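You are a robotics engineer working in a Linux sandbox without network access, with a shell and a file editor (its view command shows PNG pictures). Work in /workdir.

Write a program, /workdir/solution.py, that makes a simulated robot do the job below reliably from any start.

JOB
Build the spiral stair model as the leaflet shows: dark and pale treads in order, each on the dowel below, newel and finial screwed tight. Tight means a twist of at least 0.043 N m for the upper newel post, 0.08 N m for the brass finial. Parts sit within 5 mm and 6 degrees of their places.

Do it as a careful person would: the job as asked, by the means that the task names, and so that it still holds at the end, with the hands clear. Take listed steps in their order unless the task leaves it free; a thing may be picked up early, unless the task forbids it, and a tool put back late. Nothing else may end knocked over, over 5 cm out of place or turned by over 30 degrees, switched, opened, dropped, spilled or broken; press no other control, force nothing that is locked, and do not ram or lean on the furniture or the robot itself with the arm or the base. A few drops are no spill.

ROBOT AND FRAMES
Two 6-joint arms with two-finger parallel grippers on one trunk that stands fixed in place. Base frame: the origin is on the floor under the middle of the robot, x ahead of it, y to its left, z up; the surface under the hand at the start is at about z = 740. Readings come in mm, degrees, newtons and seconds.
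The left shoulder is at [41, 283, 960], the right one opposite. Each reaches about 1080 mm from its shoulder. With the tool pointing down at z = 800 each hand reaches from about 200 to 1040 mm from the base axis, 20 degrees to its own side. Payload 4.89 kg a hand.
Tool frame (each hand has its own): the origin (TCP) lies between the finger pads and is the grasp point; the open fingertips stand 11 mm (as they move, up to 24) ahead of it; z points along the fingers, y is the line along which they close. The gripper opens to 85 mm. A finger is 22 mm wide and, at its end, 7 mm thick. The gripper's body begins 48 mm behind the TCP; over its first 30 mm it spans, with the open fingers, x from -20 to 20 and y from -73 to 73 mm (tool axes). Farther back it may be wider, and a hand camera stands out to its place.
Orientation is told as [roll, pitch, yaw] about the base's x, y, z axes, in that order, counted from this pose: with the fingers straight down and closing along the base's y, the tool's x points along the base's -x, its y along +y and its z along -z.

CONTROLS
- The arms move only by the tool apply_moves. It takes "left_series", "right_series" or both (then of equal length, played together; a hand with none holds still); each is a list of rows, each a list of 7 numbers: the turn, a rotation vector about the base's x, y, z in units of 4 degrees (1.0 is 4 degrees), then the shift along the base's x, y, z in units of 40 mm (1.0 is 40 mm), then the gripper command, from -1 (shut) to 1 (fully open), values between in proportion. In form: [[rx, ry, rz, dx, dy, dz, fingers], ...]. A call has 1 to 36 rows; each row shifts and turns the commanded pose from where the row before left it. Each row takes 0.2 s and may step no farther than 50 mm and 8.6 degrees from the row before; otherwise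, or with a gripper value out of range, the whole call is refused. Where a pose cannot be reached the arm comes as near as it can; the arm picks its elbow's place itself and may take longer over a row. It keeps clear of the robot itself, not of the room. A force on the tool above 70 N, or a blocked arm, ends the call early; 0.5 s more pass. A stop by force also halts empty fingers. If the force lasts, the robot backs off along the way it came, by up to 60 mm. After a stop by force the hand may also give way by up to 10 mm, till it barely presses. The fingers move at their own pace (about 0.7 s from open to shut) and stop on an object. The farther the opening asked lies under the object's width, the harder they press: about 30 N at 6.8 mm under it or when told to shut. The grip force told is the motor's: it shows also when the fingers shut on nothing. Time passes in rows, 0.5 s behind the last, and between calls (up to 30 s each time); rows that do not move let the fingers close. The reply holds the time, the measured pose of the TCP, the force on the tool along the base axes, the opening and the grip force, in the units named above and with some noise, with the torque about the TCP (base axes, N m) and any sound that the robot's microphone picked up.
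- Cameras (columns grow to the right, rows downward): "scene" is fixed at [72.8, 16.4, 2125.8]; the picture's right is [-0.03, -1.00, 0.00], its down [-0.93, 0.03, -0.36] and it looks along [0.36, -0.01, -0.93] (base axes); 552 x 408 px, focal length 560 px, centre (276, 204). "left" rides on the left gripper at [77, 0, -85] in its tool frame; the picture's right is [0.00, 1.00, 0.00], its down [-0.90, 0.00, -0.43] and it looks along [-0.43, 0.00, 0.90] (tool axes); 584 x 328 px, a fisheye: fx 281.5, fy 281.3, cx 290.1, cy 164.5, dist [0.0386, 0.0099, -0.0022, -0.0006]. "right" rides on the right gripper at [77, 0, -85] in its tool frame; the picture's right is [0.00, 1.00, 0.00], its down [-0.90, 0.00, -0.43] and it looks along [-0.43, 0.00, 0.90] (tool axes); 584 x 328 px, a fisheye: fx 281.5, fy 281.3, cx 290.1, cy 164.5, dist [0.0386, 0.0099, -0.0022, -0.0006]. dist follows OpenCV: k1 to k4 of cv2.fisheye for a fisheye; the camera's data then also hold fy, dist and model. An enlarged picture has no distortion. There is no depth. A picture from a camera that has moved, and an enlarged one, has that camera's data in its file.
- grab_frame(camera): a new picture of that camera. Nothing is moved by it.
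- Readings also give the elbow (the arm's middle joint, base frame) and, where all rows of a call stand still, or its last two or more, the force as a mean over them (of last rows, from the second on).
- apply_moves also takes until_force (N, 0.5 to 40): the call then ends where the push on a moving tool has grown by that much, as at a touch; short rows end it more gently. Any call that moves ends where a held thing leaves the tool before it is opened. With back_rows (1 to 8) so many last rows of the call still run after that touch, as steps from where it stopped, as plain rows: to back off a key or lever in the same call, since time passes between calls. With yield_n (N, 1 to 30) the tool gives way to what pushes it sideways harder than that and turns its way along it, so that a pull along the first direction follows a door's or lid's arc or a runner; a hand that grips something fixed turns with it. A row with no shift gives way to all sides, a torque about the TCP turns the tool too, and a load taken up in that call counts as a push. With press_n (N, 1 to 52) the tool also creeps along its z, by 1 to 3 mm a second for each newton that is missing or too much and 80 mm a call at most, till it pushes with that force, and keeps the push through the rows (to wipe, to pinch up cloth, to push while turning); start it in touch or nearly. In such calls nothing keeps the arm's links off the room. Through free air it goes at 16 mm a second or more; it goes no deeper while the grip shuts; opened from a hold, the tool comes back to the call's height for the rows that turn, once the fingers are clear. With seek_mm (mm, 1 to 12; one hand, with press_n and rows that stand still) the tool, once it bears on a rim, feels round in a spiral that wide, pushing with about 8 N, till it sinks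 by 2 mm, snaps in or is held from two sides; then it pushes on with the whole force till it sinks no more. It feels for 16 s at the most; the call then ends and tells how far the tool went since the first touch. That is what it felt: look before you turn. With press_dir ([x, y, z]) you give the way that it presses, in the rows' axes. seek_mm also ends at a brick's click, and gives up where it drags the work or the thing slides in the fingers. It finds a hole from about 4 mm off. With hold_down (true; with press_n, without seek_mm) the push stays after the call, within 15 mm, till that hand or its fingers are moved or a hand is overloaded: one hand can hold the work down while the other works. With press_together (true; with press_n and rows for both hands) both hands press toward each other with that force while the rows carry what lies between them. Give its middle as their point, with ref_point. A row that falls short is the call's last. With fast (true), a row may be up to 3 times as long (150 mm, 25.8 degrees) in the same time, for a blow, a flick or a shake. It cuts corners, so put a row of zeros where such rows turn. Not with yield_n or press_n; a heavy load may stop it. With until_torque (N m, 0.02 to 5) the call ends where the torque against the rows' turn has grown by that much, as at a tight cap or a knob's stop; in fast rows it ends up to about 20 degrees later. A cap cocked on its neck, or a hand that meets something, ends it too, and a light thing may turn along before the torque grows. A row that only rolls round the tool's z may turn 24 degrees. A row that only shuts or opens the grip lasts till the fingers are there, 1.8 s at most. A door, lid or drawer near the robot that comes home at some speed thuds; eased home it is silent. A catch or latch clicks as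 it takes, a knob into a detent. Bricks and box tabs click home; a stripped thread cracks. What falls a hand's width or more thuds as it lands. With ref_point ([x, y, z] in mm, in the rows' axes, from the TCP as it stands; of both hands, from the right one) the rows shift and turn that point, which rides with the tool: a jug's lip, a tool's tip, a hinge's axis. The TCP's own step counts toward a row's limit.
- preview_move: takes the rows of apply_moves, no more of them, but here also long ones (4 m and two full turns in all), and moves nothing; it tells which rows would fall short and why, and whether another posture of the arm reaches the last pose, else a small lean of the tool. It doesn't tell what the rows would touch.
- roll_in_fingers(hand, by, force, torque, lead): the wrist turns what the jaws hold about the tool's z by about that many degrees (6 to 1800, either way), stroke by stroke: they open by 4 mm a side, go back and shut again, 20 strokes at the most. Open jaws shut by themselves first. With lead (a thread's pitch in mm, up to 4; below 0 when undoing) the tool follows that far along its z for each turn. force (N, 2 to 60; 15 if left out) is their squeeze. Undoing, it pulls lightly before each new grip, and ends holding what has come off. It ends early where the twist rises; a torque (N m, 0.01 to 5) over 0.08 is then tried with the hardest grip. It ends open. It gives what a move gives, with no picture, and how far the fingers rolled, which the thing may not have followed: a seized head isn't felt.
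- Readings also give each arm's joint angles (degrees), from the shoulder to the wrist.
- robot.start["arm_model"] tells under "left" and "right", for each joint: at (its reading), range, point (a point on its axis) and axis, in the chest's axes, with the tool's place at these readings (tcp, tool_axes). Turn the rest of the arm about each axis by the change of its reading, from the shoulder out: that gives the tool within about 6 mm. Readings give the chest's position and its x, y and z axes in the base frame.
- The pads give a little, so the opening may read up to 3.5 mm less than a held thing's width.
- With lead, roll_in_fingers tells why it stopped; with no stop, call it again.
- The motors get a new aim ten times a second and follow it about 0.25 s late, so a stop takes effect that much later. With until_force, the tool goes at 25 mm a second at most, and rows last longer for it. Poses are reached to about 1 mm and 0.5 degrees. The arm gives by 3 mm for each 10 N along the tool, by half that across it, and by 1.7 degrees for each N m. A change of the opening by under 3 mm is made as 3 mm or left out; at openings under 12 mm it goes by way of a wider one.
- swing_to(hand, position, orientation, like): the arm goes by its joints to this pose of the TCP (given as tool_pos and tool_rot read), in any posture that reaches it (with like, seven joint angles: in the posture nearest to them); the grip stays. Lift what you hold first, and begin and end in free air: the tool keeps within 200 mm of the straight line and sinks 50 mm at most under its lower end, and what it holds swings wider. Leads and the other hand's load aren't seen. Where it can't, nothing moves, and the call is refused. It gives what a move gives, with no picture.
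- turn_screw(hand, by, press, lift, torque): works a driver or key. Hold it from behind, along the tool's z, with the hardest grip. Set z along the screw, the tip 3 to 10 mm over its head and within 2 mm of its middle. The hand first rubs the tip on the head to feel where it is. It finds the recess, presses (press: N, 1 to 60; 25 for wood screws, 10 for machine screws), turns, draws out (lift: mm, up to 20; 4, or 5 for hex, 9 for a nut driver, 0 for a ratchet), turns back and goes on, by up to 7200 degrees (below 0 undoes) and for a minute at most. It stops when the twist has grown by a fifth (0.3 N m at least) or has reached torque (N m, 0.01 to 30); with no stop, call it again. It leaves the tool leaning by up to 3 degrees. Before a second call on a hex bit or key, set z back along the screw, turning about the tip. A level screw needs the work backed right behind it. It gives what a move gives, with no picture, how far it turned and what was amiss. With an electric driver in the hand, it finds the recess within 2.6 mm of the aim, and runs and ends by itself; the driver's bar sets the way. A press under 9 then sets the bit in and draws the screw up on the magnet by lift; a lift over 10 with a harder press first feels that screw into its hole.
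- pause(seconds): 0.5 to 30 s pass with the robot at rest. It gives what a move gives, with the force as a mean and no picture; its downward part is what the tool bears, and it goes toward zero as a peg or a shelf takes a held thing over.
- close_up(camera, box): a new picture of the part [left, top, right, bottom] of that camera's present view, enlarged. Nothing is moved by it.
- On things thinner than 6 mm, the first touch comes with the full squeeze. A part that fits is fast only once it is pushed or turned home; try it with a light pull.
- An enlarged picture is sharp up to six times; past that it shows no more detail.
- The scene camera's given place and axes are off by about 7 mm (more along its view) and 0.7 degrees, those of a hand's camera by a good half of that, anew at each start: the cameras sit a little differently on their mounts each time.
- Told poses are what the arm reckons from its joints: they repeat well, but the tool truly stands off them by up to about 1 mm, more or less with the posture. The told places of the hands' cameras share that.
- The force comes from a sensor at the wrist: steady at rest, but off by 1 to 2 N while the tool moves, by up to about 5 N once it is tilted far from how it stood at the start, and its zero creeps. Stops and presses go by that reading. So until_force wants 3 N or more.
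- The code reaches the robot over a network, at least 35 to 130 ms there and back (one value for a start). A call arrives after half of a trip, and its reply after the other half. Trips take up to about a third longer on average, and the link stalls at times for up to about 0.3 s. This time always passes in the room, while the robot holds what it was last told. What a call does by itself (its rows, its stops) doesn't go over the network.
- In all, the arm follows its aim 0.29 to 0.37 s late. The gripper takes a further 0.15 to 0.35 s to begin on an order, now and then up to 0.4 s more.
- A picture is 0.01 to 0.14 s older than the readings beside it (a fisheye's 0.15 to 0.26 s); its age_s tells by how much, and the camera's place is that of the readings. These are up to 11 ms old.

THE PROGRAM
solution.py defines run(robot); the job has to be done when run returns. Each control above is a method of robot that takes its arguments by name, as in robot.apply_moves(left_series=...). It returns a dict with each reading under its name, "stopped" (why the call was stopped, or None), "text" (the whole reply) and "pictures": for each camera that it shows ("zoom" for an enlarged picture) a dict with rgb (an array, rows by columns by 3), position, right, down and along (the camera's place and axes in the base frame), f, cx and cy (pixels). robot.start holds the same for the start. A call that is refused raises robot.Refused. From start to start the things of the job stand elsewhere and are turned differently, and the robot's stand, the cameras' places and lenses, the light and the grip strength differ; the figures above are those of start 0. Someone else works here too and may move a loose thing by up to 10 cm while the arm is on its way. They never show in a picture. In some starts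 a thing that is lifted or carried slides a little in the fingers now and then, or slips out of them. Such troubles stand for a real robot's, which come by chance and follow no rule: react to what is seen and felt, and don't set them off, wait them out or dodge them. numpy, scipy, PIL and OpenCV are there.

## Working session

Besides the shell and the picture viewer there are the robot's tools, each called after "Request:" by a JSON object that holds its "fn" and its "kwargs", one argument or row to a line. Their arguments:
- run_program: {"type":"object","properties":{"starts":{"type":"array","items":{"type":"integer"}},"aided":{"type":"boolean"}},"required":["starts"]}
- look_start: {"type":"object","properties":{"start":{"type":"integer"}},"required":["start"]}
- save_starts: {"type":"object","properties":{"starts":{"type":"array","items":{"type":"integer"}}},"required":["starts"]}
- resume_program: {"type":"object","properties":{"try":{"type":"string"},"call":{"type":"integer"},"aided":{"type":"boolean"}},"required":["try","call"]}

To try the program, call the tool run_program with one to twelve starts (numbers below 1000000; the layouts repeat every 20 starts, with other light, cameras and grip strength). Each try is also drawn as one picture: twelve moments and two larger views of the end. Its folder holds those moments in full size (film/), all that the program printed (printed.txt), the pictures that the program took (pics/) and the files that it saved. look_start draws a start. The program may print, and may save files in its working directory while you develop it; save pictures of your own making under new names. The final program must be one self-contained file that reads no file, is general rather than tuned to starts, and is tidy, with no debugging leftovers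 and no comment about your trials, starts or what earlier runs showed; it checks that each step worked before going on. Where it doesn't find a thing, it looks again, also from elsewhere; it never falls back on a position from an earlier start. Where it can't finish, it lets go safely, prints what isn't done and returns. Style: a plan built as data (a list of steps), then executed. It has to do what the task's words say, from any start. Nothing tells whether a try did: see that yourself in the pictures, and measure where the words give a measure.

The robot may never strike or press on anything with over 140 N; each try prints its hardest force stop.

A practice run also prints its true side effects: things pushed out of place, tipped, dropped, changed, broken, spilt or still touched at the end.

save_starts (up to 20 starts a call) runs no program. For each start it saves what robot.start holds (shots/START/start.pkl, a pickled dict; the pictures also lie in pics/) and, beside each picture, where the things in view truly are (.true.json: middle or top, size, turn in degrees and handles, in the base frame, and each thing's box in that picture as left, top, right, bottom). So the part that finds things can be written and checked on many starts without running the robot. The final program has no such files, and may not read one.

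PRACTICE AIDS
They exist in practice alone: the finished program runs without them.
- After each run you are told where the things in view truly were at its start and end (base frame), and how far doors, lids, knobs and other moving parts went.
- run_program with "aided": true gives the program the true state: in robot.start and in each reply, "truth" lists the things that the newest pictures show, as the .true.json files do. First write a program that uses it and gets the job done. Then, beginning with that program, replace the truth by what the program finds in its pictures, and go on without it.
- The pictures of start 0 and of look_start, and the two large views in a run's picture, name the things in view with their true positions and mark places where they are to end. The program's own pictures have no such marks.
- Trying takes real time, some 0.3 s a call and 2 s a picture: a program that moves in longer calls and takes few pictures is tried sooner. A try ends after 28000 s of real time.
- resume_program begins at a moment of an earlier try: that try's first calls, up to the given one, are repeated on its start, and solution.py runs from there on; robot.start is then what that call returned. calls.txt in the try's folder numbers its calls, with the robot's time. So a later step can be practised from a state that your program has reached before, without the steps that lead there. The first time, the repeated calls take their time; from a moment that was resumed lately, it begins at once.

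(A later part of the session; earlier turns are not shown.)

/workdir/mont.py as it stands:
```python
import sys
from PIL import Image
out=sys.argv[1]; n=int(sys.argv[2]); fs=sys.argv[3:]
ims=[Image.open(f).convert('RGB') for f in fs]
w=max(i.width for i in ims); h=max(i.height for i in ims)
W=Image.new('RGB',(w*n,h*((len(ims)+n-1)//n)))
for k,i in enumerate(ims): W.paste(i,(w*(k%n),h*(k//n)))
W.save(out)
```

Request:
{"fn": "run_program", "kwargs": {
  "starts": [110,111,112,113,114,115,116,117,118,119,124,125]
}}

```text
start 110: the program ran to its end; ended at 647 s after 247 calls; force stops 0; side effects: none; picture: runs/021_start110/film.png
truly, at the start (base frame, mm): stair model plinth middle [582.0, -54.0, 810.0], turned -95.0 degrees; dark stair tread middle [587.0, 343.0, 751.0], turned -91.0 degrees; pale stair tread middle [618.0, 169.0, 751.0], turned -89.0 degrees; pale stair tread middle [796.0, -133.0, 751.0], turned -37.0 degrees; pale stair tread middle [419.0, 140.0, 751.0], turned -90.0 degrees; dark stair tread middle [532.0, -274.0, 751.0], turned -92.0 degrees; pale stair tread middle [740.0, 232.0, 751.0], turned -11.0 degrees; pale stair tread middle [653.0, -230.0, 751.0], turned -47.0 degrees; pale stair tread middle [687.0, 342.0, 751.0], turned 2.0 degrees; dark stair tread middle [433.0, -266.0, 751.0], turned 66.0 degrees; pale stair tread middle [911.0, -333.0, 751.0], turned 94.0 degrees; pale stair tread middle [448.0, 325.0, 751.0], turned -27.0 degrees; pale stair tread middle [654.0, -416.0, 751.0], turned -76.0 degrees; stair landing middle [759.0, 99.0, 769.0], turned 102.0 degrees; brass collar middle [554.0, -493.0, 746.0], turned 101.0 degrees; upper newel post middle [770.0, -200.0, 807.0], turned -90.0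 degrees
truly, at the end (base frame, mm): stair model plinth middle [582.0, -54.0, 810.0], turned -95.0 degrees; dark stair tread middle [587.0, 343.0, 751.0], turned -91.0 degrees; pale stair tread middle [618.0, 169.0, 751.0], turned -89.0 degrees; pale stair tread middle [796.0, -133.0, 751.0], turned -37.0 degrees; pale stair tread middle [419.0, 140.0, 751.0], turned -90.0 degrees; dark stair tread middle [532.0, -274.0, 751.0], turned -92.0 degrees; pale stair tread middle [740.0, 232.0, 751.0], turned -11.0 degrees; pale stair tread middle [653.0, -230.0, 751.0], turned -47.0 degrees; pale stair tread middle [687.0, 342.0, 751.0], turned 2.0 degrees; dark stair tread middle [433.0, -266.0, 751.0], turned 66.0 degrees; pale stair tread middle [911.0, -333.0, 751.0], turned 94.0 degrees; pale stair tread middle [448.0, 325.0, 751.0], turned -27.0 degrees; pale stair tread middle [654.0, -416.0, 751.0], turned -76.0 degrees; stair landing middle [759.0, 99.0, 769.0], turned 102.0 degrees; brass collar middle [554.0, -493.0, 746.0], turned 101.0 degrees; upper newel post middle [582.0, -54.0, 934.0], turned -54.0 degrees
the post part is not where it was; looking again
the right hand was stopped on its way; looking again
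the left hand was stopped on its way; looking again

start 111: the program ran to its end; ended at 374 s after 160 calls; force stops 0; side effects: none; picture: runs/021_start111/film.png
truly, at the start (base frame, mm): stair model plinth middle [614.0, 59.0, 810.0], turned -87.0 degrees; dark stair tread middle [547.0, 331.0, 751.0], turned 95.0 degrees; pale stair tread middle [423.0, 360.0, 751.0], turned -47.0 degrees; pale stair tread middle [775.0, -197.0, 751.0], turned 79.0 degrees; pale stair tread middle [684.0, 234.0, 751.0], turned 76.0 degrees; dark stair tread middle [636.0, -160.0, 751.0], turned 160.0 degrees; pale stair tread middle [666.0, 418.0, 751.0], turned 165.0 degrees; pale stair tread middle [631.0, -268.0, 751.0], turned -89.0 degrees; pale stair tread middle [608.0, 252.0, 751.0], turned 90.0 degrees; dark stair tread middle [422.0, -47.0, 751.0], turned -173.0 degrees; pale stair tread middle [860.0, -65.0, 751.0], turned -100.0 degrees; pale stair tread middle [434.0, 241.0, 751.0], turned -175.0 degrees; pale stair tread middle [548.0, -306.0, 751.0], turned 102.0 degrees; stair landing middle [764.0, 240.0, 769.0], turned 89.0 degrees; brass collar middle [959.0, -240.0, 746.0], turned -180.0 degrees; upper newel post middle [770.0, -100.0, 807.0], turned -90.0 degrees
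truly, at the end (base frame, mm): stair model plinth middle [614.0, 59.0, 810.0], turned -87.0 degrees; dark stair tread middle [547.0, 331.0, 751.0], turned 95.0 degrees; pale stair tread middle [423.0, 360.0, 751.0], turned -47.0 degrees; pale stair tread middle [775.0, -197.0, 751.0], turned 79.0 degrees; pale stair tread middle [689.0, 236.0, 751.0], turned 81.0 degrees; dark stair tread middle [636.0, -160.0, 751.0], turned 160.0 degrees; pale stair tread middle [666.0, 418.0, 751.0], turned 165.0 degrees; pale stair tread middle [631.0, -268.0, 751.0], turned -89.0 degrees; pale stair tread middle [608.0, 252.0, 751.0], turned 90.0 degrees; dark stair tread middle [422.0, -47.0, 751.0], turned -173.0 degrees; pale stair tread middle [860.0, -65.0, 751.0], turned -100.0 degrees; pale stair tread middle [434.0, 241.0, 751.0], turned -175.0 degrees; pale stair tread middle [548.0, -306.0, 751.0], turned 102.0 degrees; stair landing middle [764.0, 240.0, 769.0], turned 89.0 degrees; brass collar middle [959.0, -240.0, 746.0], turned -180.0 degrees; upper newel post middle [669.0, 183.0, 760.0], turned -155.0 degrees
the post part slipped out; looking again
the right hand was stopped on its way; looking again

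start 112: the program ran to its end; ended at 270 s after 128 calls; force stops 0; side effects: none; picture: runs/021_start112/film.png
truly, at the start (base frame, mm): stair model plinth middle [622.0, -115.0, 810.0], turned -90.0 degrees; dark stair tread middle [626.0, 227.0, 751.0], turned 92.0 degrees; pale stair tread middle [460.0, -1.0, 751.0], turned -99.0 degrees; pale stair tread middle [589.0, -329.0, 751.0], turned -41.0 degrees; pale stair tread middle [798.0, -110.0, 751.0], turned -9.0 degrees; dark stair tread middle [456.0, -387.0, 751.0], turned -92.0 degrees; pale stair tread middle [720.0, 268.0, 751.0], turned -50.0 degrees; pale stair tread middle [658.0, -476.0, 751.0], turned -67.0 degrees; pale stair tread middle [608.0, 43.0, 751.0], turned -177.0 degrees; dark stair tread middle [428.0, -145.0, 751.0], turned -86.0 degrees; pale stair tread middle [759.0, -452.0, 751.0], turned -88.0 degrees; pale stair tread middle [526.0, 269.0, 751.0], turned 117.0 degrees; pale stair tread middle [923.0, -179.0, 751.0], turned 84.0 degrees; stair landing middle [745.0, 91.0, 769.0], turned 93.0 degrees; brass collar middle [538.0, -418.0, 746.0], turned -100.0 degrees; upper newel post middle [770.0, -250.0, 807.0], turned -90.0 degrees
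truly, at the end (base frame, mm): stair model plinth middle [622.0, -115.0, 810.0], turned -90.0 degrees; dark stair tread middle [626.0, 227.0, 751.0], turned 92.0 degrees; pale stair tread middle [460.0, -1.0, 751.0], turned -99.0 degrees; pale stair tread middle [589.0, -329.0, 751.0], turned -41.0 degrees; pale stair tread middle [798.0, -110.0, 751.0], turned -9.0 degrees; dark stair tread middle [456.0, -387.0, 751.0], turned -92.0 degrees; pale stair tread middle [720.0, 268.0, 751.0], turned -50.0 degrees; pale stair tread middle [658.0, -476.0, 751.0], turned -67.0 degrees; pale stair tread middle [608.0, 43.0, 751.0], turned -177.0 degrees; dark stair tread middle [428.0, -145.0, 751.0], turned -86.0 degrees; pale stair tread middle [759.0, -452.0, 751.0], turned -88.0 degrees; pale stair tread middle [526.0, 269.0, 751.0], turned 117.0 degrees; pale stair tread middle [923.0, -179.0, 751.0], turned 84.0 degrees; stair landing middle [745.0, 91.0, 769.0], turned 93.0 degrees; brass collar middle [538.0, -418.0, 746.0], turned -100.0 degrees; upper newel post middle [501.0, 178.0, 746.0], turned -73.0 degrees
no post part is to be had; looking again
no post part is to be had; looking again

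start 113: the program ran to its end; ended at 269 s after 127 calls; force stops 0; side effects: none; picture: runs/021_start113/film.png
truly, at the start (base frame, mm): stair model plinth middle [573.0, -3.0, 810.0], turned 95.0 degrees; dark stair tread middle [455.0, 188.0, 751.0], turned 85.0 degrees; pale stair tread middle [593.0, 172.0, 751.0], turned 86.0 degrees; pale stair tread middle [738.0, -222.0, 751.0], turned -94.0 degrees; pale stair tread middle [734.0, -22.0, 751.0], turned 86.0 degrees; dark stair tread middle [581.0, -423.0, 751.0], turned 106.0 degrees; pale stair tread middle [738.0, 435.0, 751.0], turned 108.0 degrees; pale stair tread middle [811.0, 27.0, 751.0], turned -77.0 degrees; pale stair tread middle [726.0, 120.0, 751.0], turned 98.0 degrees; dark stair tread middle [589.0, -195.0, 751.0], turned 120.0 degrees; pale stair tread middle [903.0, -331.0, 751.0], turned -73.0 degrees; pale stair tread middle [532.0, 362.0, 751.0], turned 84.0 degrees; pale stair tread middle [630.0, -300.0, 751.0], turned 4.0 degrees; stair landing middle [777.0, 266.0, 769.0], turned 103.0 degrees; brass collar middle [739.0, -398.0, 746.0], turned 16.0 degrees; upper newel post middle [820.0, -150.0, 807.0], turned -90.0 degrees
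truly, at the end (base frame, mm): stair model plinth middle [573.0, -3.0, 810.0], turned 95.0 degrees; dark stair tread middle [455.0, 188.0, 751.0], turned 85.0 degrees; pale stair tread middle [593.0, 172.0, 751.0], turned 86.0 degrees; pale stair tread middle [738.0, -222.0, 751.0], turned -94.0 degrees; pale stair tread middle [734.0, -22.0, 751.0], turned 86.0 degrees; dark stair tread middle [581.0, -423.0, 751.0], turned 106.0 degrees; pale stair tread middle [738.0, 435.0, 751.0], turned 108.0 degrees; pale stair tread middle [811.0, 27.0, 751.0], turned -77.0 degrees; pale stair tread middle [726.0, 120.0, 751.0], turned 98.0 degrees; dark stair tread middle [589.0, -195.0, 751.0], turned 120.0 degrees; pale stair tread middle [903.0, -331.0, 751.0], turned -73.0 degrees; pale stair tread middle [532.0, 362.0, 751.0], turned 84.0 degrees; pale stair tread middle [630.0, -300.0, 751.0], turned 4.0 degrees; stair landing middle [777.0, 266.0, 769.0], turned 103.0 degrees; brass collar middle [739.0, -398.0, 746.0], turned 16.0 degrees; upper newel post middle [494.0, -201.0, 746.0], turned -70.0 degrees
no post part is to be had; looking again
no post part is to be had; looking again

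start 114: the program ran to its end; ended at 533 s after 222 calls; force stops 0; side effects: none; picture: runs/021_start114/film.png
truly, at the start (base frame, mm): stair model plinth middle [681.0, 42.0, 810.0], turned -95.0 degrees; dark stair tread middle [703.0, 395.0, 751.0], turned 77.0 degrees; pale stair tread middle [470.0, 110.0, 751.0], turned 144.0 degrees; pale stair tread middle [686.0, -191.0, 751.0], turned 46.0 degrees; pale stair tread middle [677.0, 229.0, 751.0], turned 85.0 degrees; dark stair tread middle [379.0, -211.0, 751.0], turned 153.0 degrees; pale stair tread middle [368.0, 155.0, 751.0], turned -86.0 degrees; pale stair tread middle [679.0, -326.0, 751.0], turned -71.0 degrees; pale stair tread middle [526.0, 257.0, 751.0], turned 122.0 degrees; dark stair tread middle [497.0, -77.0, 751.0], turned 135.0 degrees; pale stair tread middle [849.0, 8.0, 751.0], turned 68.0 degrees; pale stair tread middle [447.0, 405.0, 751.0], turned -82.0 degrees; pale stair tread middle [884.0, -172.0, 751.0], turned 4.0 degrees; stair landing middle [754.0, 245.0, 769.0], turned 90.0 degrees; brass collar middle [807.0, -349.0, 746.0], turned 55.0 degrees; upper newel post middle [770.0, -100.0, 807.0], turned -90.0 degrees
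truly, at the end (base frame, mm): stair model plinth middle [681.0, 42.0, 810.0], turned -95.0 degrees; dark stair tread middle [703.0, 395.0, 751.0], turned 77.0 degrees; pale stair tread middle [558.0, -464.0, 751.0], turned 157.0 degrees; pale stair tread middle [686.0, -191.0, 751.0], turned 46.0 degrees; pale stair tread middle [677.0, 229.0, 751.0], turned 85.0 degrees; dark stair tread middle [379.0, -211.0, 751.0], turned 153.0 degrees; pale stair tread middle [645.0, 30.0, 791.0], turned -162.0 degrees; pale stair tread middle [679.0, -326.0, 751.0], turned -71.0 degrees; pale stair tread middle [526.0, 257.0, 751.0], turned 122.0 degrees; dark stair tread middle [497.0, -77.0, 751.0], turned 135.0 degrees; pale stair tread middle [643.0, 46.0, 775.0], turned 175.0 degrees; pale stair tread middle [447.0, 405.0, 751.0], turned -82.0 degrees; pale stair tread middle [884.0, -172.0, 751.0], turned 4.0 degrees; stair landing middle [754.0, 245.0, 769.0], turned 90.0 degrees; brass collar middle [807.0, -349.0, 746.0], turned 55.0 degrees; upper newel post middle [770.0, -100.0, 807.0], turned -90.0 degrees

start 115: the program ran to its end; ended at 518 s after 239 calls; force stops 0; side effects: none; picture: runs/021_start115/film.png
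truly, at the start (base frame, mm): stair model plinth middle [563.0, -62.0, 810.0], turned -178.0 degrees; dark stair tread middle [588.0, 314.0, 751.0], turned 89.0 degrees; pale stair tread middle [462.0, 209.0, 751.0], turned 93.0 degrees; pale stair tread middle [662.0, -215.0, 751.0], turned -161.0 degrees; pale stair tread middle [739.0, -48.0, 751.0], turned -45.0 degrees; dark stair tread middle [415.0, -392.0, 751.0], turned 125.0 degrees; pale stair tread middle [680.0, 287.0, 751.0], turned -106.0 degrees; pale stair tread middle [778.0, -415.0, 751.0], turned 61.0 degrees; pale stair tread middle [573.0, 124.0, 751.0], turned -175.0 degrees; dark stair tread middle [483.0, -238.0, 751.0], turned 123.0 degrees; pale stair tread middle [872.0, -216.0, 751.0], turned -139.0 degrees; pale stair tread middle [457.0, 342.0, 751.0], turned 143.0 degrees; pale stair tread middle [642.0, -334.0, 751.0], turned -120.0 degrees; stair landing middle [744.0, 133.0, 769.0], turned 95.0 degrees; brass collar middle [721.0, -289.0, 746.0], turned -133.0 degrees; upper newel post middle [770.0, -200.0, 807.0], turned -90.0 degrees
truly, at the end (base frame, mm): stair model plinth middle [563.0, -62.0, 810.0], turned -178.0 degrees; dark stair tread middle [588.0, 314.0, 751.0], turned 89.0 degrees; pale stair tread middle [340.0, 263.0, 751.0], turned 12.0 degrees; pale stair tread middle [481.0, 359.0, 765.0], turned 13.0 degrees; pale stair tread middle [546.0, -28.0, 791.0], turned 117.0 degrees; dark stair tread middle [415.0, -392.0, 751.0], turned 125.0 degrees; pale stair tread middle [680.0, 287.0, 751.0], turned -106.0 degrees; pale stair tread middle [778.0, -415.0, 751.0], turned 61.0 degrees; pale stair tread middle [561.0, -24.0, 775.0], turned 93.0 degrees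; dark stair tread middle [483.0, -238.0, 751.0], turned 123.0 degrees; pale stair tread middle [872.0, -216.0, 751.0], turned -139.0 degrees; pale stair tread middle [457.0, 342.0, 751.0], turned 142.0 degrees; pale stair tread middle [642.0, -334.0, 751.0], turned -120.0 degrees; stair landing middle [744.0, 133.0, 769.0], turned 95.0 degrees; brass collar middle [721.0, -289.0, 746.0], turned -133.0 degrees; upper newel post middle [770.0, -200.0, 807.0], turned -90.0 degrees
the pale part is not where it was; looking again

start 116: the program ran to its end; ended at 502 s after 226 calls; force stops 0; side effects: none; picture: runs/021_start116/film.png
truly, at the start (base frame, mm): stair model plinth middle [726.0, -85.0, 810.0], turned 168.0 degrees; dark stair tread middle [714.0, 273.0, 751.0], turned 82.0 degrees; pale stair tread middle [639.0, 175.0, 751.0], turned -87.0 degrees; pale stair tread middle [958.0, -47.0, 751.0], turned 171.0 degrees; pale stair tread middle [813.0, 269.0, 751.0], turned 73.0 degrees; dark stair tread middle [470.0, -314.0, 751.0], turned -88.0 degrees; pale stair tread middle [483.0, 149.0, 751.0], turned -86.0 degrees; pale stair tread middle [838.0, -359.0, 751.0], turned 99.0 degrees; pale stair tread middle [750.0, 129.0, 751.0], turned 101.0 degrees; dark stair tread middle [514.0, -54.0, 751.0], turned -149.0 degrees; pale stair tread middle [960.0, -164.0, 751.0], turned 176.0 degrees; pale stair tread middle [491.0, 322.0, 751.0], turned -14.0 degrees; pale stair tread middle [617.0, -305.0, 751.0], turned 59.0 degrees; stair landing middle [849.0, 118.0, 769.0], turned -84.0 degrees; brass collar middle [786.0, -245.0, 746.0], turned -146.0 degrees; upper newel post middle [870.0, -200.0, 807.0], turned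 -90.0 degrees
truly, at the end (base frame, mm): stair model plinth middle [726.0, -85.0, 810.0], turned 168.0 degrees; dark stair tread middle [714.0, 273.0, 751.0], turned 82.0 degrees; pale stair tread middle [639.0, 175.0, 751.0], turned -87.0 degrees; pale stair tread middle [399.0, -165.0, 751.0], turned 0.0 degrees; pale stair tread middle [813.0, 269.0, 751.0], turned 73.0 degrees; dark stair tread middle [470.0, -314.0, 751.0], turned -88.0 degrees; pale stair tread middle [458.0, 199.0, 751.0], turned 25.0 degrees; pale stair tread middle [838.0, -359.0, 751.0], turned 99.0 degrees; pale stair tread middle [734.0, -48.0, 775.0], turned 77.0 degrees; dark stair tread middle [514.0, -54.0, 751.0], turned -149.0 degrees; pale stair tread middle [960.0, -164.0, 751.0], turned 176.0 degrees; pale stair tread middle [491.0, 322.0, 751.0], turned -14.0 degrees; pale stair tread middle [719.0, -48.0, 791.0], turned 102.0 degrees; stair landing middle [849.0, 118.0, 769.0], turned -84.0 degrees; brass collar middle [786.0, -245.0, 746.0], turned -146.0 degrees; upper newel post middle [870.0, -200.0, 807.0], turned -90.0 degrees

start 117: the program ran to its end; ended at 730 s after 302 calls; force stops 0; side effects: none; picture: runs/021_start117/film.png
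truly, at the start (base frame, mm): stair model plinth middle [636.0, 40.0, 810.0], turned -78.0 degrees; dark stair tread middle [564.0, 405.0, 751.0], turned 91.0 degrees; pale stair tread middle [392.0, -47.0, 751.0], turned -134.0 degrees; pale stair tread middle [854.0, -39.0, 751.0], turned -165.0 degrees; pale stair tread middle [683.0, 243.0, 751.0], turned 80.0 degrees; dark stair tread middle [500.0, -188.0, 751.0], turned -167.0 degrees; pale stair tread middle [661.0, 438.0, 751.0], turned -51.0 degrees; pale stair tread middle [927.0, -219.0, 751.0], turned -47.0 degrees; pale stair tread middle [574.0, 243.0, 751.0], turned 101.0 degrees; dark stair tread middle [667.0, -176.0, 751.0], turned 56.0 degrees; pale stair tread middle [741.0, -299.0, 751.0], turned 138.0 degrees; pale stair tread middle [406.0, 254.0, 751.0], turned 83.0 degrees; pale stair tread middle [354.0, -300.0, 751.0], turned 53.0 degrees; stair landing middle [764.0, 240.0, 769.0], turned 92.0 degrees; brass collar middle [758.0, -189.0, 746.0], turned 124.0 degrees; upper newel post middle [770.0, -100.0, 807.0], turned -90.0 degrees
truly, at the end (base frame, mm): stair model plinth middle [636.0, 40.0, 810.0], turned -78.0 degrees; dark stair tread middle [564.0, 405.0, 751.0], turned 91.0 degrees; pale stair tread middle [510.0, -325.0, 751.0], turned 0.0 degrees; pale stair tread middle [854.0, -39.0, 751.0], turned -165.0 degrees; pale stair tread middle [599.0, 32.0, 775.0], turned -168.0 degrees; dark stair tread middle [500.0, -188.0, 751.0], turned -167.0 degrees; pale stair tread middle [661.0, 438.0, 751.0], turned -51.0 degrees; pale stair tread middle [927.0, -219.0, 751.0], turned -47.0 degrees; pale stair tread middle [606.0, 17.0, 791.0], turned -144.0 degrees; dark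 stair tread middle [667.0, -176.0, 751.0], turned 56.0 degrees; pale stair tread middle [741.0, -299.0, 751.0], turned 138.0 degrees; pale stair tread middle [406.0, 254.0, 751.0], turned 83.0 degrees; pale stair tread middle [354.0, -300.0, 751.0], turned 53.0 degrees; stair landing middle [764.0, 240.0, 769.0], turned 92.0 degrees; brass collar middle [758.0, -189.0, 746.0], turned 124.0 degrees; upper newel post middle [770.0, -100.0, 807.0], turned -90.0 degrees
the pale part slipped out; looking again

start 118: the program ran to its end; ended at 623 s after 266 calls; force stops 0; side effects: none; picture: runs/021_start118/film.png
truly, at the start (base frame, mm): stair model plinth middle [705.0, -93.0, 810.0], turned -87.0 degrees; dark stair tread middle [725.0, 237.0, 751.0], turned 92.0 degrees; pale stair tread middle [500.0, -55.0, 751.0], turned 128.0 degrees; pale stair tread middle [1004.0, -303.0, 751.0], turned 11.0 degrees; pale stair tread middle [531.0, 45.0, 751.0], turned 1.0 degrees; dark stair tread middle [649.0, -530.0, 751.0], turned 39.0 degrees; pale stair tread middle [820.0, 274.0, 751.0], turned 137.0 degrees; pale stair tread middle [804.0, -458.0, 751.0], turned -37.0 degrees; pale stair tread middle [652.0, 105.0, 751.0], turned 79.0 degrees; dark stair tread middle [484.0, -247.0, 751.0], turned -103.0 degrees; pale stair tread middle [824.0, -332.0, 751.0], turned -48.0 degrees; pale stair tread middle [553.0, 223.0, 751.0], turned -117.0 degrees; pale stair tread middle [564.0, -254.0, 751.0], turned 93.0 degrees; stair landing middle [816.0, 109.0, 769.0], turned 71.0 degrees; brass collar middle [985.0, -118.0, 746.0], turned -64.0 degrees; upper newel post middle [870.0, -250.0, 807.0], turned -90.0 degrees
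truly, at the end (base frame, mm): stair model plinth middle [705.0, -93.0, 810.0], turned -87.0 degrees; dark stair tread middle [725.0, 237.0, 751.0], turned 92.0 degrees; pale stair tread middle [437.0, 284.0, 751.0], turned 29.0 degrees; pale stair tread middle [1004.0, -303.0, 751.0], turned 11.0 degrees; pale stair tread middle [667.0, 21.0, 751.0], turned 6.0 degrees; dark stair tread middle [649.0, -530.0, 751.0], turned 39.0 degrees; pale stair tread middle [820.0, 274.0, 751.0], turned 137.0 degrees; pale stair tread middle [804.0, -458.0, 751.0], turned -37.0 degrees; pale stair tread middle [667.0, -94.0, 775.0], turned -177.0 degrees; dark stair tread middle [484.0, -247.0, 751.0], turned -103.0 degrees; pale stair tread middle [824.0, -332.0, 751.0], turned -48.0 degrees; pale stair tread middle [553.0, 223.0, 751.0], turned -117.0 degrees; pale stair tread middle [564.0, -254.0, 751.0], turned 93.0 degrees; stair landing middle [816.0, 109.0, 769.0], turned 71.0 degrees; brass collar middle [985.0, -118.0, 746.0], turned -64.0 degrees; upper newel post middle [870.0, -250.0, 807.0], turned -90.0 degrees
the fingers met something at the pale part; looking again
the fingers met something at the pale part; looking again
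the fingers met something at the pale part; looking again

start 119: the program ran to its end; ended at 403 s after 188 calls; force stops 0; side effects: none; picture: runs/021_start119/film.png
truly, at the start (base frame, mm): stair model plinth middle [673.0, -39.0, 810.0], turned -171.0 degrees; dark stair tread middle [632.0, 283.0, 751.0], turned 88.0 degrees; pale stair tread middle [455.0, -5.0, 751.0], turned -67.0 degrees; pale stair tread middle [901.0, -135.0, 751.0], turned 43.0 degrees; pale stair tread middle [745.0, 196.0, 751.0], turned -46.0 degrees; dark stair tread middle [508.0, -425.0, 751.0], turned 62.0 degrees; pale stair tread middle [563.0, 232.0, 751.0], turned -88.0 degrees; pale stair tread middle [852.0, -313.0, 751.0], turned -6.0 degrees; pale stair tread middle [633.0, 144.0, 751.0], turned -90.0 degrees; dark stair tread middle [541.0, -258.0, 751.0], turned 73.0 degrees; pale stair tread middle [711.0, -221.0, 751.0], turned -100.0 degrees; pale stair tread middle [479.0, 403.0, 751.0], turned -148.0 degrees; pale stair tread middle [721.0, -397.0, 751.0], turned 140.0 degrees; stair landing middle [709.0, 338.0, 769.0], turned 98.0 degrees; brass collar middle [481.0, -166.0, 746.0], turned 62.0 degrees; upper newel post middle [770.0, -200.0, 807.0], turned -90.0 degrees
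truly, at the end (base frame, mm): stair model plinth middle [673.0, -39.0, 810.0], turned -171.0 degrees; dark stair tread middle [632.0, 283.0, 751.0], turned 88.0 degrees; pale stair tread middle [408.0, 250.0, 751.0], turned 89.0 degrees; pale stair tread middle [901.0, -135.0, 751.0], turned 43.0 degrees; pale stair tread middle [653.0, -7.0, 791.0], turned 123.0 degrees; dark stair tread middle [508.0, -425.0, 751.0], turned 62.0 degrees; pale stair tread middle [495.0, 180.0, 751.0], turned 25.0 degrees; pale stair tread middle [852.0, -313.0, 751.0], turned -6.0 degrees; pale stair tread middle [667.0, -1.0, 775.0], turned 99.0 degrees; dark stair tread middle [541.0, -258.0, 751.0], turned 73.0 degrees; pale stair tread middle [711.0, -221.0, 751.0], turned -100.0 degrees; pale stair tread middle [479.0, 403.0, 751.0], turned -148.0 degrees; pale stair tread middle [721.0, -397.0, 751.0], turned 140.0 degrees; stair landing middle [709.0, 338.0, 769.0], turned 98.0 degrees; brass collar middle [481.0, -166.0, 746.0], turned 62.0 degrees; upper newel post middle [770.0, -200.0, 807.0], turned -90.0 degrees

start 124: the program ran to its end; ended at 287 s after 130 calls; force stops 0; side effects: none; picture: runs/021_start124/film.png
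truly, at the start (base frame, mm): stair model plinth middle [632.0, -61.0, 810.0], turned -87.0 degrees; dark stair tread middle [420.0, 145.0, 751.0], turned -7.0 degrees; pale stair tread middle [546.0, 143.0, 751.0], turned 61.0 degrees; pale stair tread middle [632.0, -272.0, 751.0], turned 76.0 degrees; pale stair tread middle [727.0, 177.0, 751.0], turned 87.0 degrees; dark stair tread middle [472.0, -321.0, 751.0], turned -18.0 degrees; pale stair tread middle [801.0, 311.0, 751.0], turned -54.0 degrees; pale stair tread middle [655.0, -411.0, 751.0], turned -88.0 degrees; pale stair tread middle [654.0, 169.0, 751.0], turned 95.0 degrees; dark stair tread middle [820.0, -96.0, 751.0], turned 6.0 degrees; pale stair tread middle [723.0, -276.0, 751.0], turned -99.0 degrees; pale stair tread middle [546.0, 251.0, 751.0], turned -176.0 degrees; pale stair tread middle [871.0, -253.0, 751.0], turned -170.0 degrees; stair landing middle [822.0, 86.0, 769.0], turned 84.0 degrees; brass collar middle [706.0, -501.0, 746.0], turned -105.0 degrees; upper newel post middle [820.0, -200.0, 807.0], turned -90.0 degrees
truly, at the end (base frame, mm): stair model plinth middle [632.0, -61.0, 810.0], turned -87.0 degrees; dark stair tread middle [420.0, 145.0, 751.0], turned -7.0 degrees; pale stair tread middle [546.0, 143.0, 751.0], turned 61.0 degrees; pale stair tread middle [632.0, -272.0, 751.0], turned 76.0 degrees; pale stair tread middle [727.0, 177.0, 751.0], turned 87.0 degrees; dark stair tread middle [472.0, -321.0, 751.0], turned -18.0 degrees; pale stair tread middle [801.0, 311.0, 751.0], turned -54.0 degrees; pale stair tread middle [655.0, -411.0, 751.0], turned -88.0 degrees; pale stair tread middle [654.0, 169.0, 751.0], turned 95.0 degrees; dark stair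 tread middle [820.0, -96.0, 751.0], turned 6.0 degrees; pale stair tread middle [723.0, -276.0, 751.0], turned -99.0 degrees; pale stair tread middle [552.0, 253.0, 751.0], turned -174.0 degrees; pale stair tread middle [871.0, -253.0, 751.0], turned -170.0 degrees; stair landing middle [822.0, 86.0, 769.0], turned 84.0 degrees; brass collar middle [706.0, -501.0, 746.0], turned -105.0 degrees; upper newel post middle [432.0, 246.0, 746.0], turned 66.0 degrees
no post part is to be had; looking again
no post part is to be had; looking again

start 125: the program ran to its end; ended at 282 s after 131 calls; force stops 0; side effects: none; picture: runs/021_start125/film.png
truly, at the start (base frame, mm): stair model plinth middle [657.0, -44.0, 810.0], turned -89.0 degrees; dark stair tread middle [631.0, 318.0, 751.0], turned 86.0 degrees; pale stair tread middle [443.0, 44.0, 751.0], turned -52.0 degrees; pale stair tread middle [897.0, -273.0, 751.0], turned -32.0 degrees; pale stair tread middle [753.0, 140.0, 751.0], turned 81.0 degrees; dark stair tread middle [751.0, -319.0, 751.0], turned 140.0 degrees; pale stair tread middle [712.0, 300.0, 751.0], turned 66.0 degrees; pale stair tread middle [766.0, -454.0, 751.0], turned 2.0 degrees; pale stair tread middle [657.0, 138.0, 751.0], turned 121.0 degrees; dark stair tread middle [531.0, -207.0, 751.0], turned -17.0 degrees; pale stair tread middle [591.0, -331.0, 751.0], turned -9.0 degrees; pale stair tread middle [447.0, 284.0, 751.0], turned -138.0 degrees; pale stair tread middle [832.0, -93.0, 751.0], turned -179.0 degrees; stair landing middle [825.0, 178.0, 769.0], turned 91.0 degrees; brass collar middle [725.0, -228.0, 746.0], turned 166.0 degrees; upper newel post middle [820.0, -200.0, 807.0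], turned -90.0 degrees
truly, at the end (base frame, mm): stair model plinth middle [657.0, -44.0, 810.0], turned -89.0 degrees; dark stair tread middle [631.0, 318.0, 751.0], turned 86.0 degrees; pale stair tread middle [443.0, 44.0, 751.0], turned -52.0 degrees; pale stair tread middle [897.0, -273.0, 751.0], turned -32.0 degrees; pale stair tread middle [753.0, 140.0, 751.0], turned 81.0 degrees; dark stair tread middle [751.0, -319.0, 751.0], turned 140.0 degrees; pale stair tread middle [712.0, 300.0, 751.0], turned 66.0 degrees; pale stair tread middle [766.0, -454.0, 751.0], turned 2.0 degrees; pale stair tread middle [657.0, 138.0, 751.0], turned 121.0 degrees; dark stair tread middle [531.0, -207.0, 751.0], turned -17.0 degrees; pale stair tread middle [591.0, -331.0, 751.0], turned -9.0 degrees; pale stair tread middle [447.0, 284.0, 751.0], turned -138.0 degrees; pale stair tread middle [832.0, -93.0, 751.0], turned -179.0 degrees; stair landing middle [825.0, 178.0, 769.0], turned 91.0 degrees; brass collar middle [725.0, -228.0, 746.0], turned 166.0 degrees; upper newel post middle [554.0, 185.0, 746.0], turned -69.0 degrees
the post is not where it was; looking again
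the post is not where it was; looking again
```

```bash
cd /workdir/runs; for s in 110 111 112 124 125; do echo == $s; grep -v "^stopped.*changed by\|^mount\|^dowel\|^flat\|^cal " 021_start$s/log.txt | tail -n +5 | cut -c1-170; done
```

```text
== 110
plinth by plinth [-1.67 1.09 -1.53] 0.02 0.67
brass collar [553.0 -492.2 752.2] [0.00 0.00 1.00] 1.00
brass finial [766.1 -12.6 750.9] [0.13 -0.99 0.01] 0.97
post [0.48 -1.30 0.65] 0.11 0.93
inspect post [-0.77 0.01 1.96] 1.83 0.73
grip right (0, 0, 0) 12.00
sight [0.85 -0.05 -0.53] [0.56 0.32 -0.00] 0.76 newel [0.28 -0.20] 0.68
put down [-2.60 4.2 43.2]
standing post 530.00 -474.00 0.51
stock pa pa pa pa pa pa pa pa pa da da da la br br br
plinth by plinth [-1.84 0.51 -1.72] 0.10 0.68
brass collar [553.0 -492.4 752.1] [-0.00 0.00 1.00] 1.00
brass finial [766.1 -12.6 751.2] [0.13 -0.99 0.01] 0.77
brass post [878.2 -238.2 746.1] [0.94 -0.35 -0.02] 0.64
inspect post [3.5 -0.53 0.04] 1.78 0.42
!! TROUBLE the post part is not where it was t 245.80
standing post 532.00 -476.00 0.49
stock pa pa pa pa pa pa pa pa pa da da da la br br br
plinth by plinth [0.50 0.61 -1.31] -0.08 0.68
brass collar [553.1 -492.3 752.0] [-0.00 0.00 1.00] 1.00
brass finial [766.4 -12.9 751.1] [0.12 -0.99 0.01] 0.79
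brass post [877.5 -238.1 746.3] [0.94 -0.35 -0.06] 0.65
inspect post [-2.79 1.58 0.26] 5.55 0.74
grip right (-61, 0, 25) 11.50
put down [-0.09 0.07 -1.21]
post [-9.4 0.27 3.9] 0.03 0.85
inspect post [-1.21 -0.11 -2.26] 2.02 0.71
grip left (0, 0, 0) 11.50
sight [1.28 1.78 -3.4] [-0.57 0.84 0.00] 0.89 newel [0.16 1.48] 0.66
caught [1.39 -0.14 4.8]
roll [581.6 -54.2 974.0] 360.00 None
roll [582.7 -53.9 972.9] 360.00 None
roll [582.3 -54.1 971.7] 360.00 None
roll [582.3 -53.7 971.3] 305.00 the twist at the wrist rose to the torque asked for
roll [582.1 -54.3 971.4] 1.00 the twist at the wrist rose to the torque asked for
tight 1.63
placed [0.39 -0.60 -0.36] 0.00 0.17 0.91
inspect finial [-0.47 0.33 0.09] 1.10 0.67
grip right (13, 180, -30) 22.80
stopped right ): the held thing left the tool; the commanded pose is now the measured  [715.5 12.1 874.1] [1.00 -1.00 -0.20]
!! TROUBLE the right hand was stopped on its way t 555.60
stock pa pa pa pa pa pa pa pa pa da da da la br br
plinth by plinth [0.68 1.94 -1.86] 0.04 0.66
brass collar [553.1 -492.2 752.1] [0.00 -0.00 1.00] 1.00
brass finial [695.8 110.3 739.8] [0.00 0.00 1.00] 0.54
inspect finial [0.04 0.27 0.08] 0.02 0.67
grip left (0, -148, 0) 22.30
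stopped left : the held thing left the tool; the commanded pose is now the measured o [684.5 96.1 871.1] [0.40 -0.40 -0.10]
!! TROUBLE the left hand was stopped on its way t 636.80
== state 1 t 636.80 call 242
== 111
plinth by plinth [-1.17 0.28 -1.31] 0.00 0.65
brass finial [740.2 -42.7 750.7] [0.73 -0.69 -0.00] 0.95
brass collar [957.3 -240.6 751.2] [0.00 -0.00 1.00] 1.00
post [-1.14 -0.87 0.35] 0.09 0.92
inspect post [0.21 -0.24 -0.47] 0.82 0.76
grip right (0, 0, 0) 12.00
sight [2.29 -1.15 -1.95] [0.46 0.73 -0.00] 0.95 newel [-0.32 0.16] 0.68
put down [0.40 0.30 0.40]
standing post 770.00 -100.00 0.85
stock pa pa pa pa pa pa pa pa da da pa da la po br br
plinth by plinth [-1.54 0.04 -1.37] -0.04 0.66
post [-0.99 -0.63 0.31] 0.06 0.93
inspect post [-0.56 1.08 0.65] 0.78 0.80
grip left (0, 0, 0) 12.00
!! TROUBLE the post part slipped out t 275.60
standing post 770.00 -100.00 0.83
stock pa pa pa pa pa pa pa pa da da pa da la po br br
plinth by plinth [-1.00 0.03 -1.20] -0.01 0.64
post [-1.18 -1.05 0.28] 0.06 0.93
inspect post [0.23 -0.24 0.20] 1.55 0.76
grip right (0, 45, 0) 11.50
stopped right ): the held thing left the tool; the commanded pose is now the measured  [638.2 83.4 1001.7] [-0.60 -0.10 -0.20]
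!! TROUBLE the right hand was stopped on its way t 361.20
== state 0 t 361.20 call 154
== 112
plinth by plinth [-0.61 0.01 -2.00] -0.04 0.63
brass collar [537.3 -417.9 751.6] [0.00 -0.00 1.00] 1.00
brass finial [794.0 -201.4 750.8] [-0.41 0.91 0.01] 0.98
post [-0.61 -0.24 -0.08] 0.12 0.93
inspect post [-0.94 -0.08 1.61] 2.17 0.76
grip right (0, 0, 0) 12.00
## dropped lay [455.0 165.0] t 157.10
standing post 516.00 -418.00 0.40
stock pa pa pa pa pa pa pa da pa pa da da la br br br
plinth by plinth [0.25 0.11 -1.13] 0.12 0.79
brass post [546.3 192.2 745.5] [0.95 0.30 0.07] 0.85
!! TROUBLE no post part is to be had t 213.10
standing post 516.00 -418.00 0.39
stock pa pa pa pa pa pa pa da pa pa da da la br br br
plinth by plinth [-0.29 -0.22 -1.48] -0.24 0.69
brass post [546.5 192.0 745.5] [0.95 0.30 0.08] 0.84
!! TROUBLE no post part is to be had t 262.90
== state 0 t 262.90 call 124
== 124
plinth by plinth [-0.45 0.49 -2.04] -0.07 0.78
brass collar [706.5 -499.5 752.0] [0.00 -0.00 1.00] 1.00
brass finial [798.5 -333.1 750.8] [0.08 -1.00 0.01] 0.97
post [0.82 -0.63 0.83] 0.05 0.91
inspect post [-0.79 -0.50 1.52] 2.06 0.76
grip right (0, 0, 0) 12.00
## dropped lay [400.0 275.0] t 166.20
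standing post 698.00 -488.00 0.44
stock pa pa pa pa pa pa pa pa pa da da da la br br br
plinth by plinth [-0.39 0.69 -1.77] 0.04 0.76
brass post [477.4 225.8 745.5] [0.91 -0.41 0.06] 0.83
!! TROUBLE no post part is to be had t 226.40
standing post 698.00 -488.00 0.44
stock pa pa pa pa pa pa pa pa da da pa da la br br br
plinth by plinth [-0.28 0.74 -2.39] 0.04 0.76
brass post [477.5 225.6 745.5] [0.91 -0.41 0.07] 0.82
!! TROUBLE no post part is to be had t 279.30
== state 0 t 279.30 call 126
== 125
plinth by plinth [-0.32 -1.66 -2.06] -0.04 0.72
brass finial [556.8 -439.4 750.9] [0.86 0.51 -0.00] 0.99
brass collar [723.9 -228.3 751.2] [0.00 0.00 1.00] 1.00
post [-0.39 0.96 0.84] 0.17 0.94
inspect post [-0.74 -1.04 0.13] 1.53 0.78
grip right (0, 0, 0) 12.00
## dropped lay [510.0 165.0] t 163.20
standing post 544.00 -426.00 0.62
stock pa pa pa pa pa pa pa pa pa da da da la po br br br
plinth by plinth [0.15 -1.79 -1.61] -0.05 0.72
post [-4.0 0.21 -1.93] 7.59 0.10
!! TROUBLE the post is not where it was t 222.10
standing post 542.00 -426.00 0.59
stock pa pa pa pa pa pa pa pa pa da da da la po br br br
plinth by plinth [-0.08 -2.05 -2.31] -0.01 0.70
post [-1.49 -1.25 -3.2] 7.65 0.10
!! TROUBLE the post is not where it was t 276.00
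== state 0 t 276.00 call 127
```

```bash
cd /workdir/runs; python3 ../mont.py ../pics/a.png 4 021_start1{10,11,12,13,14,15,16,17,18,19,24,25}/leaflet.png; python3 -c "
from PIL import Image; print(Image.open('/workdir/pics/a.png').size)"
```

```text
(2208, 1224)
```

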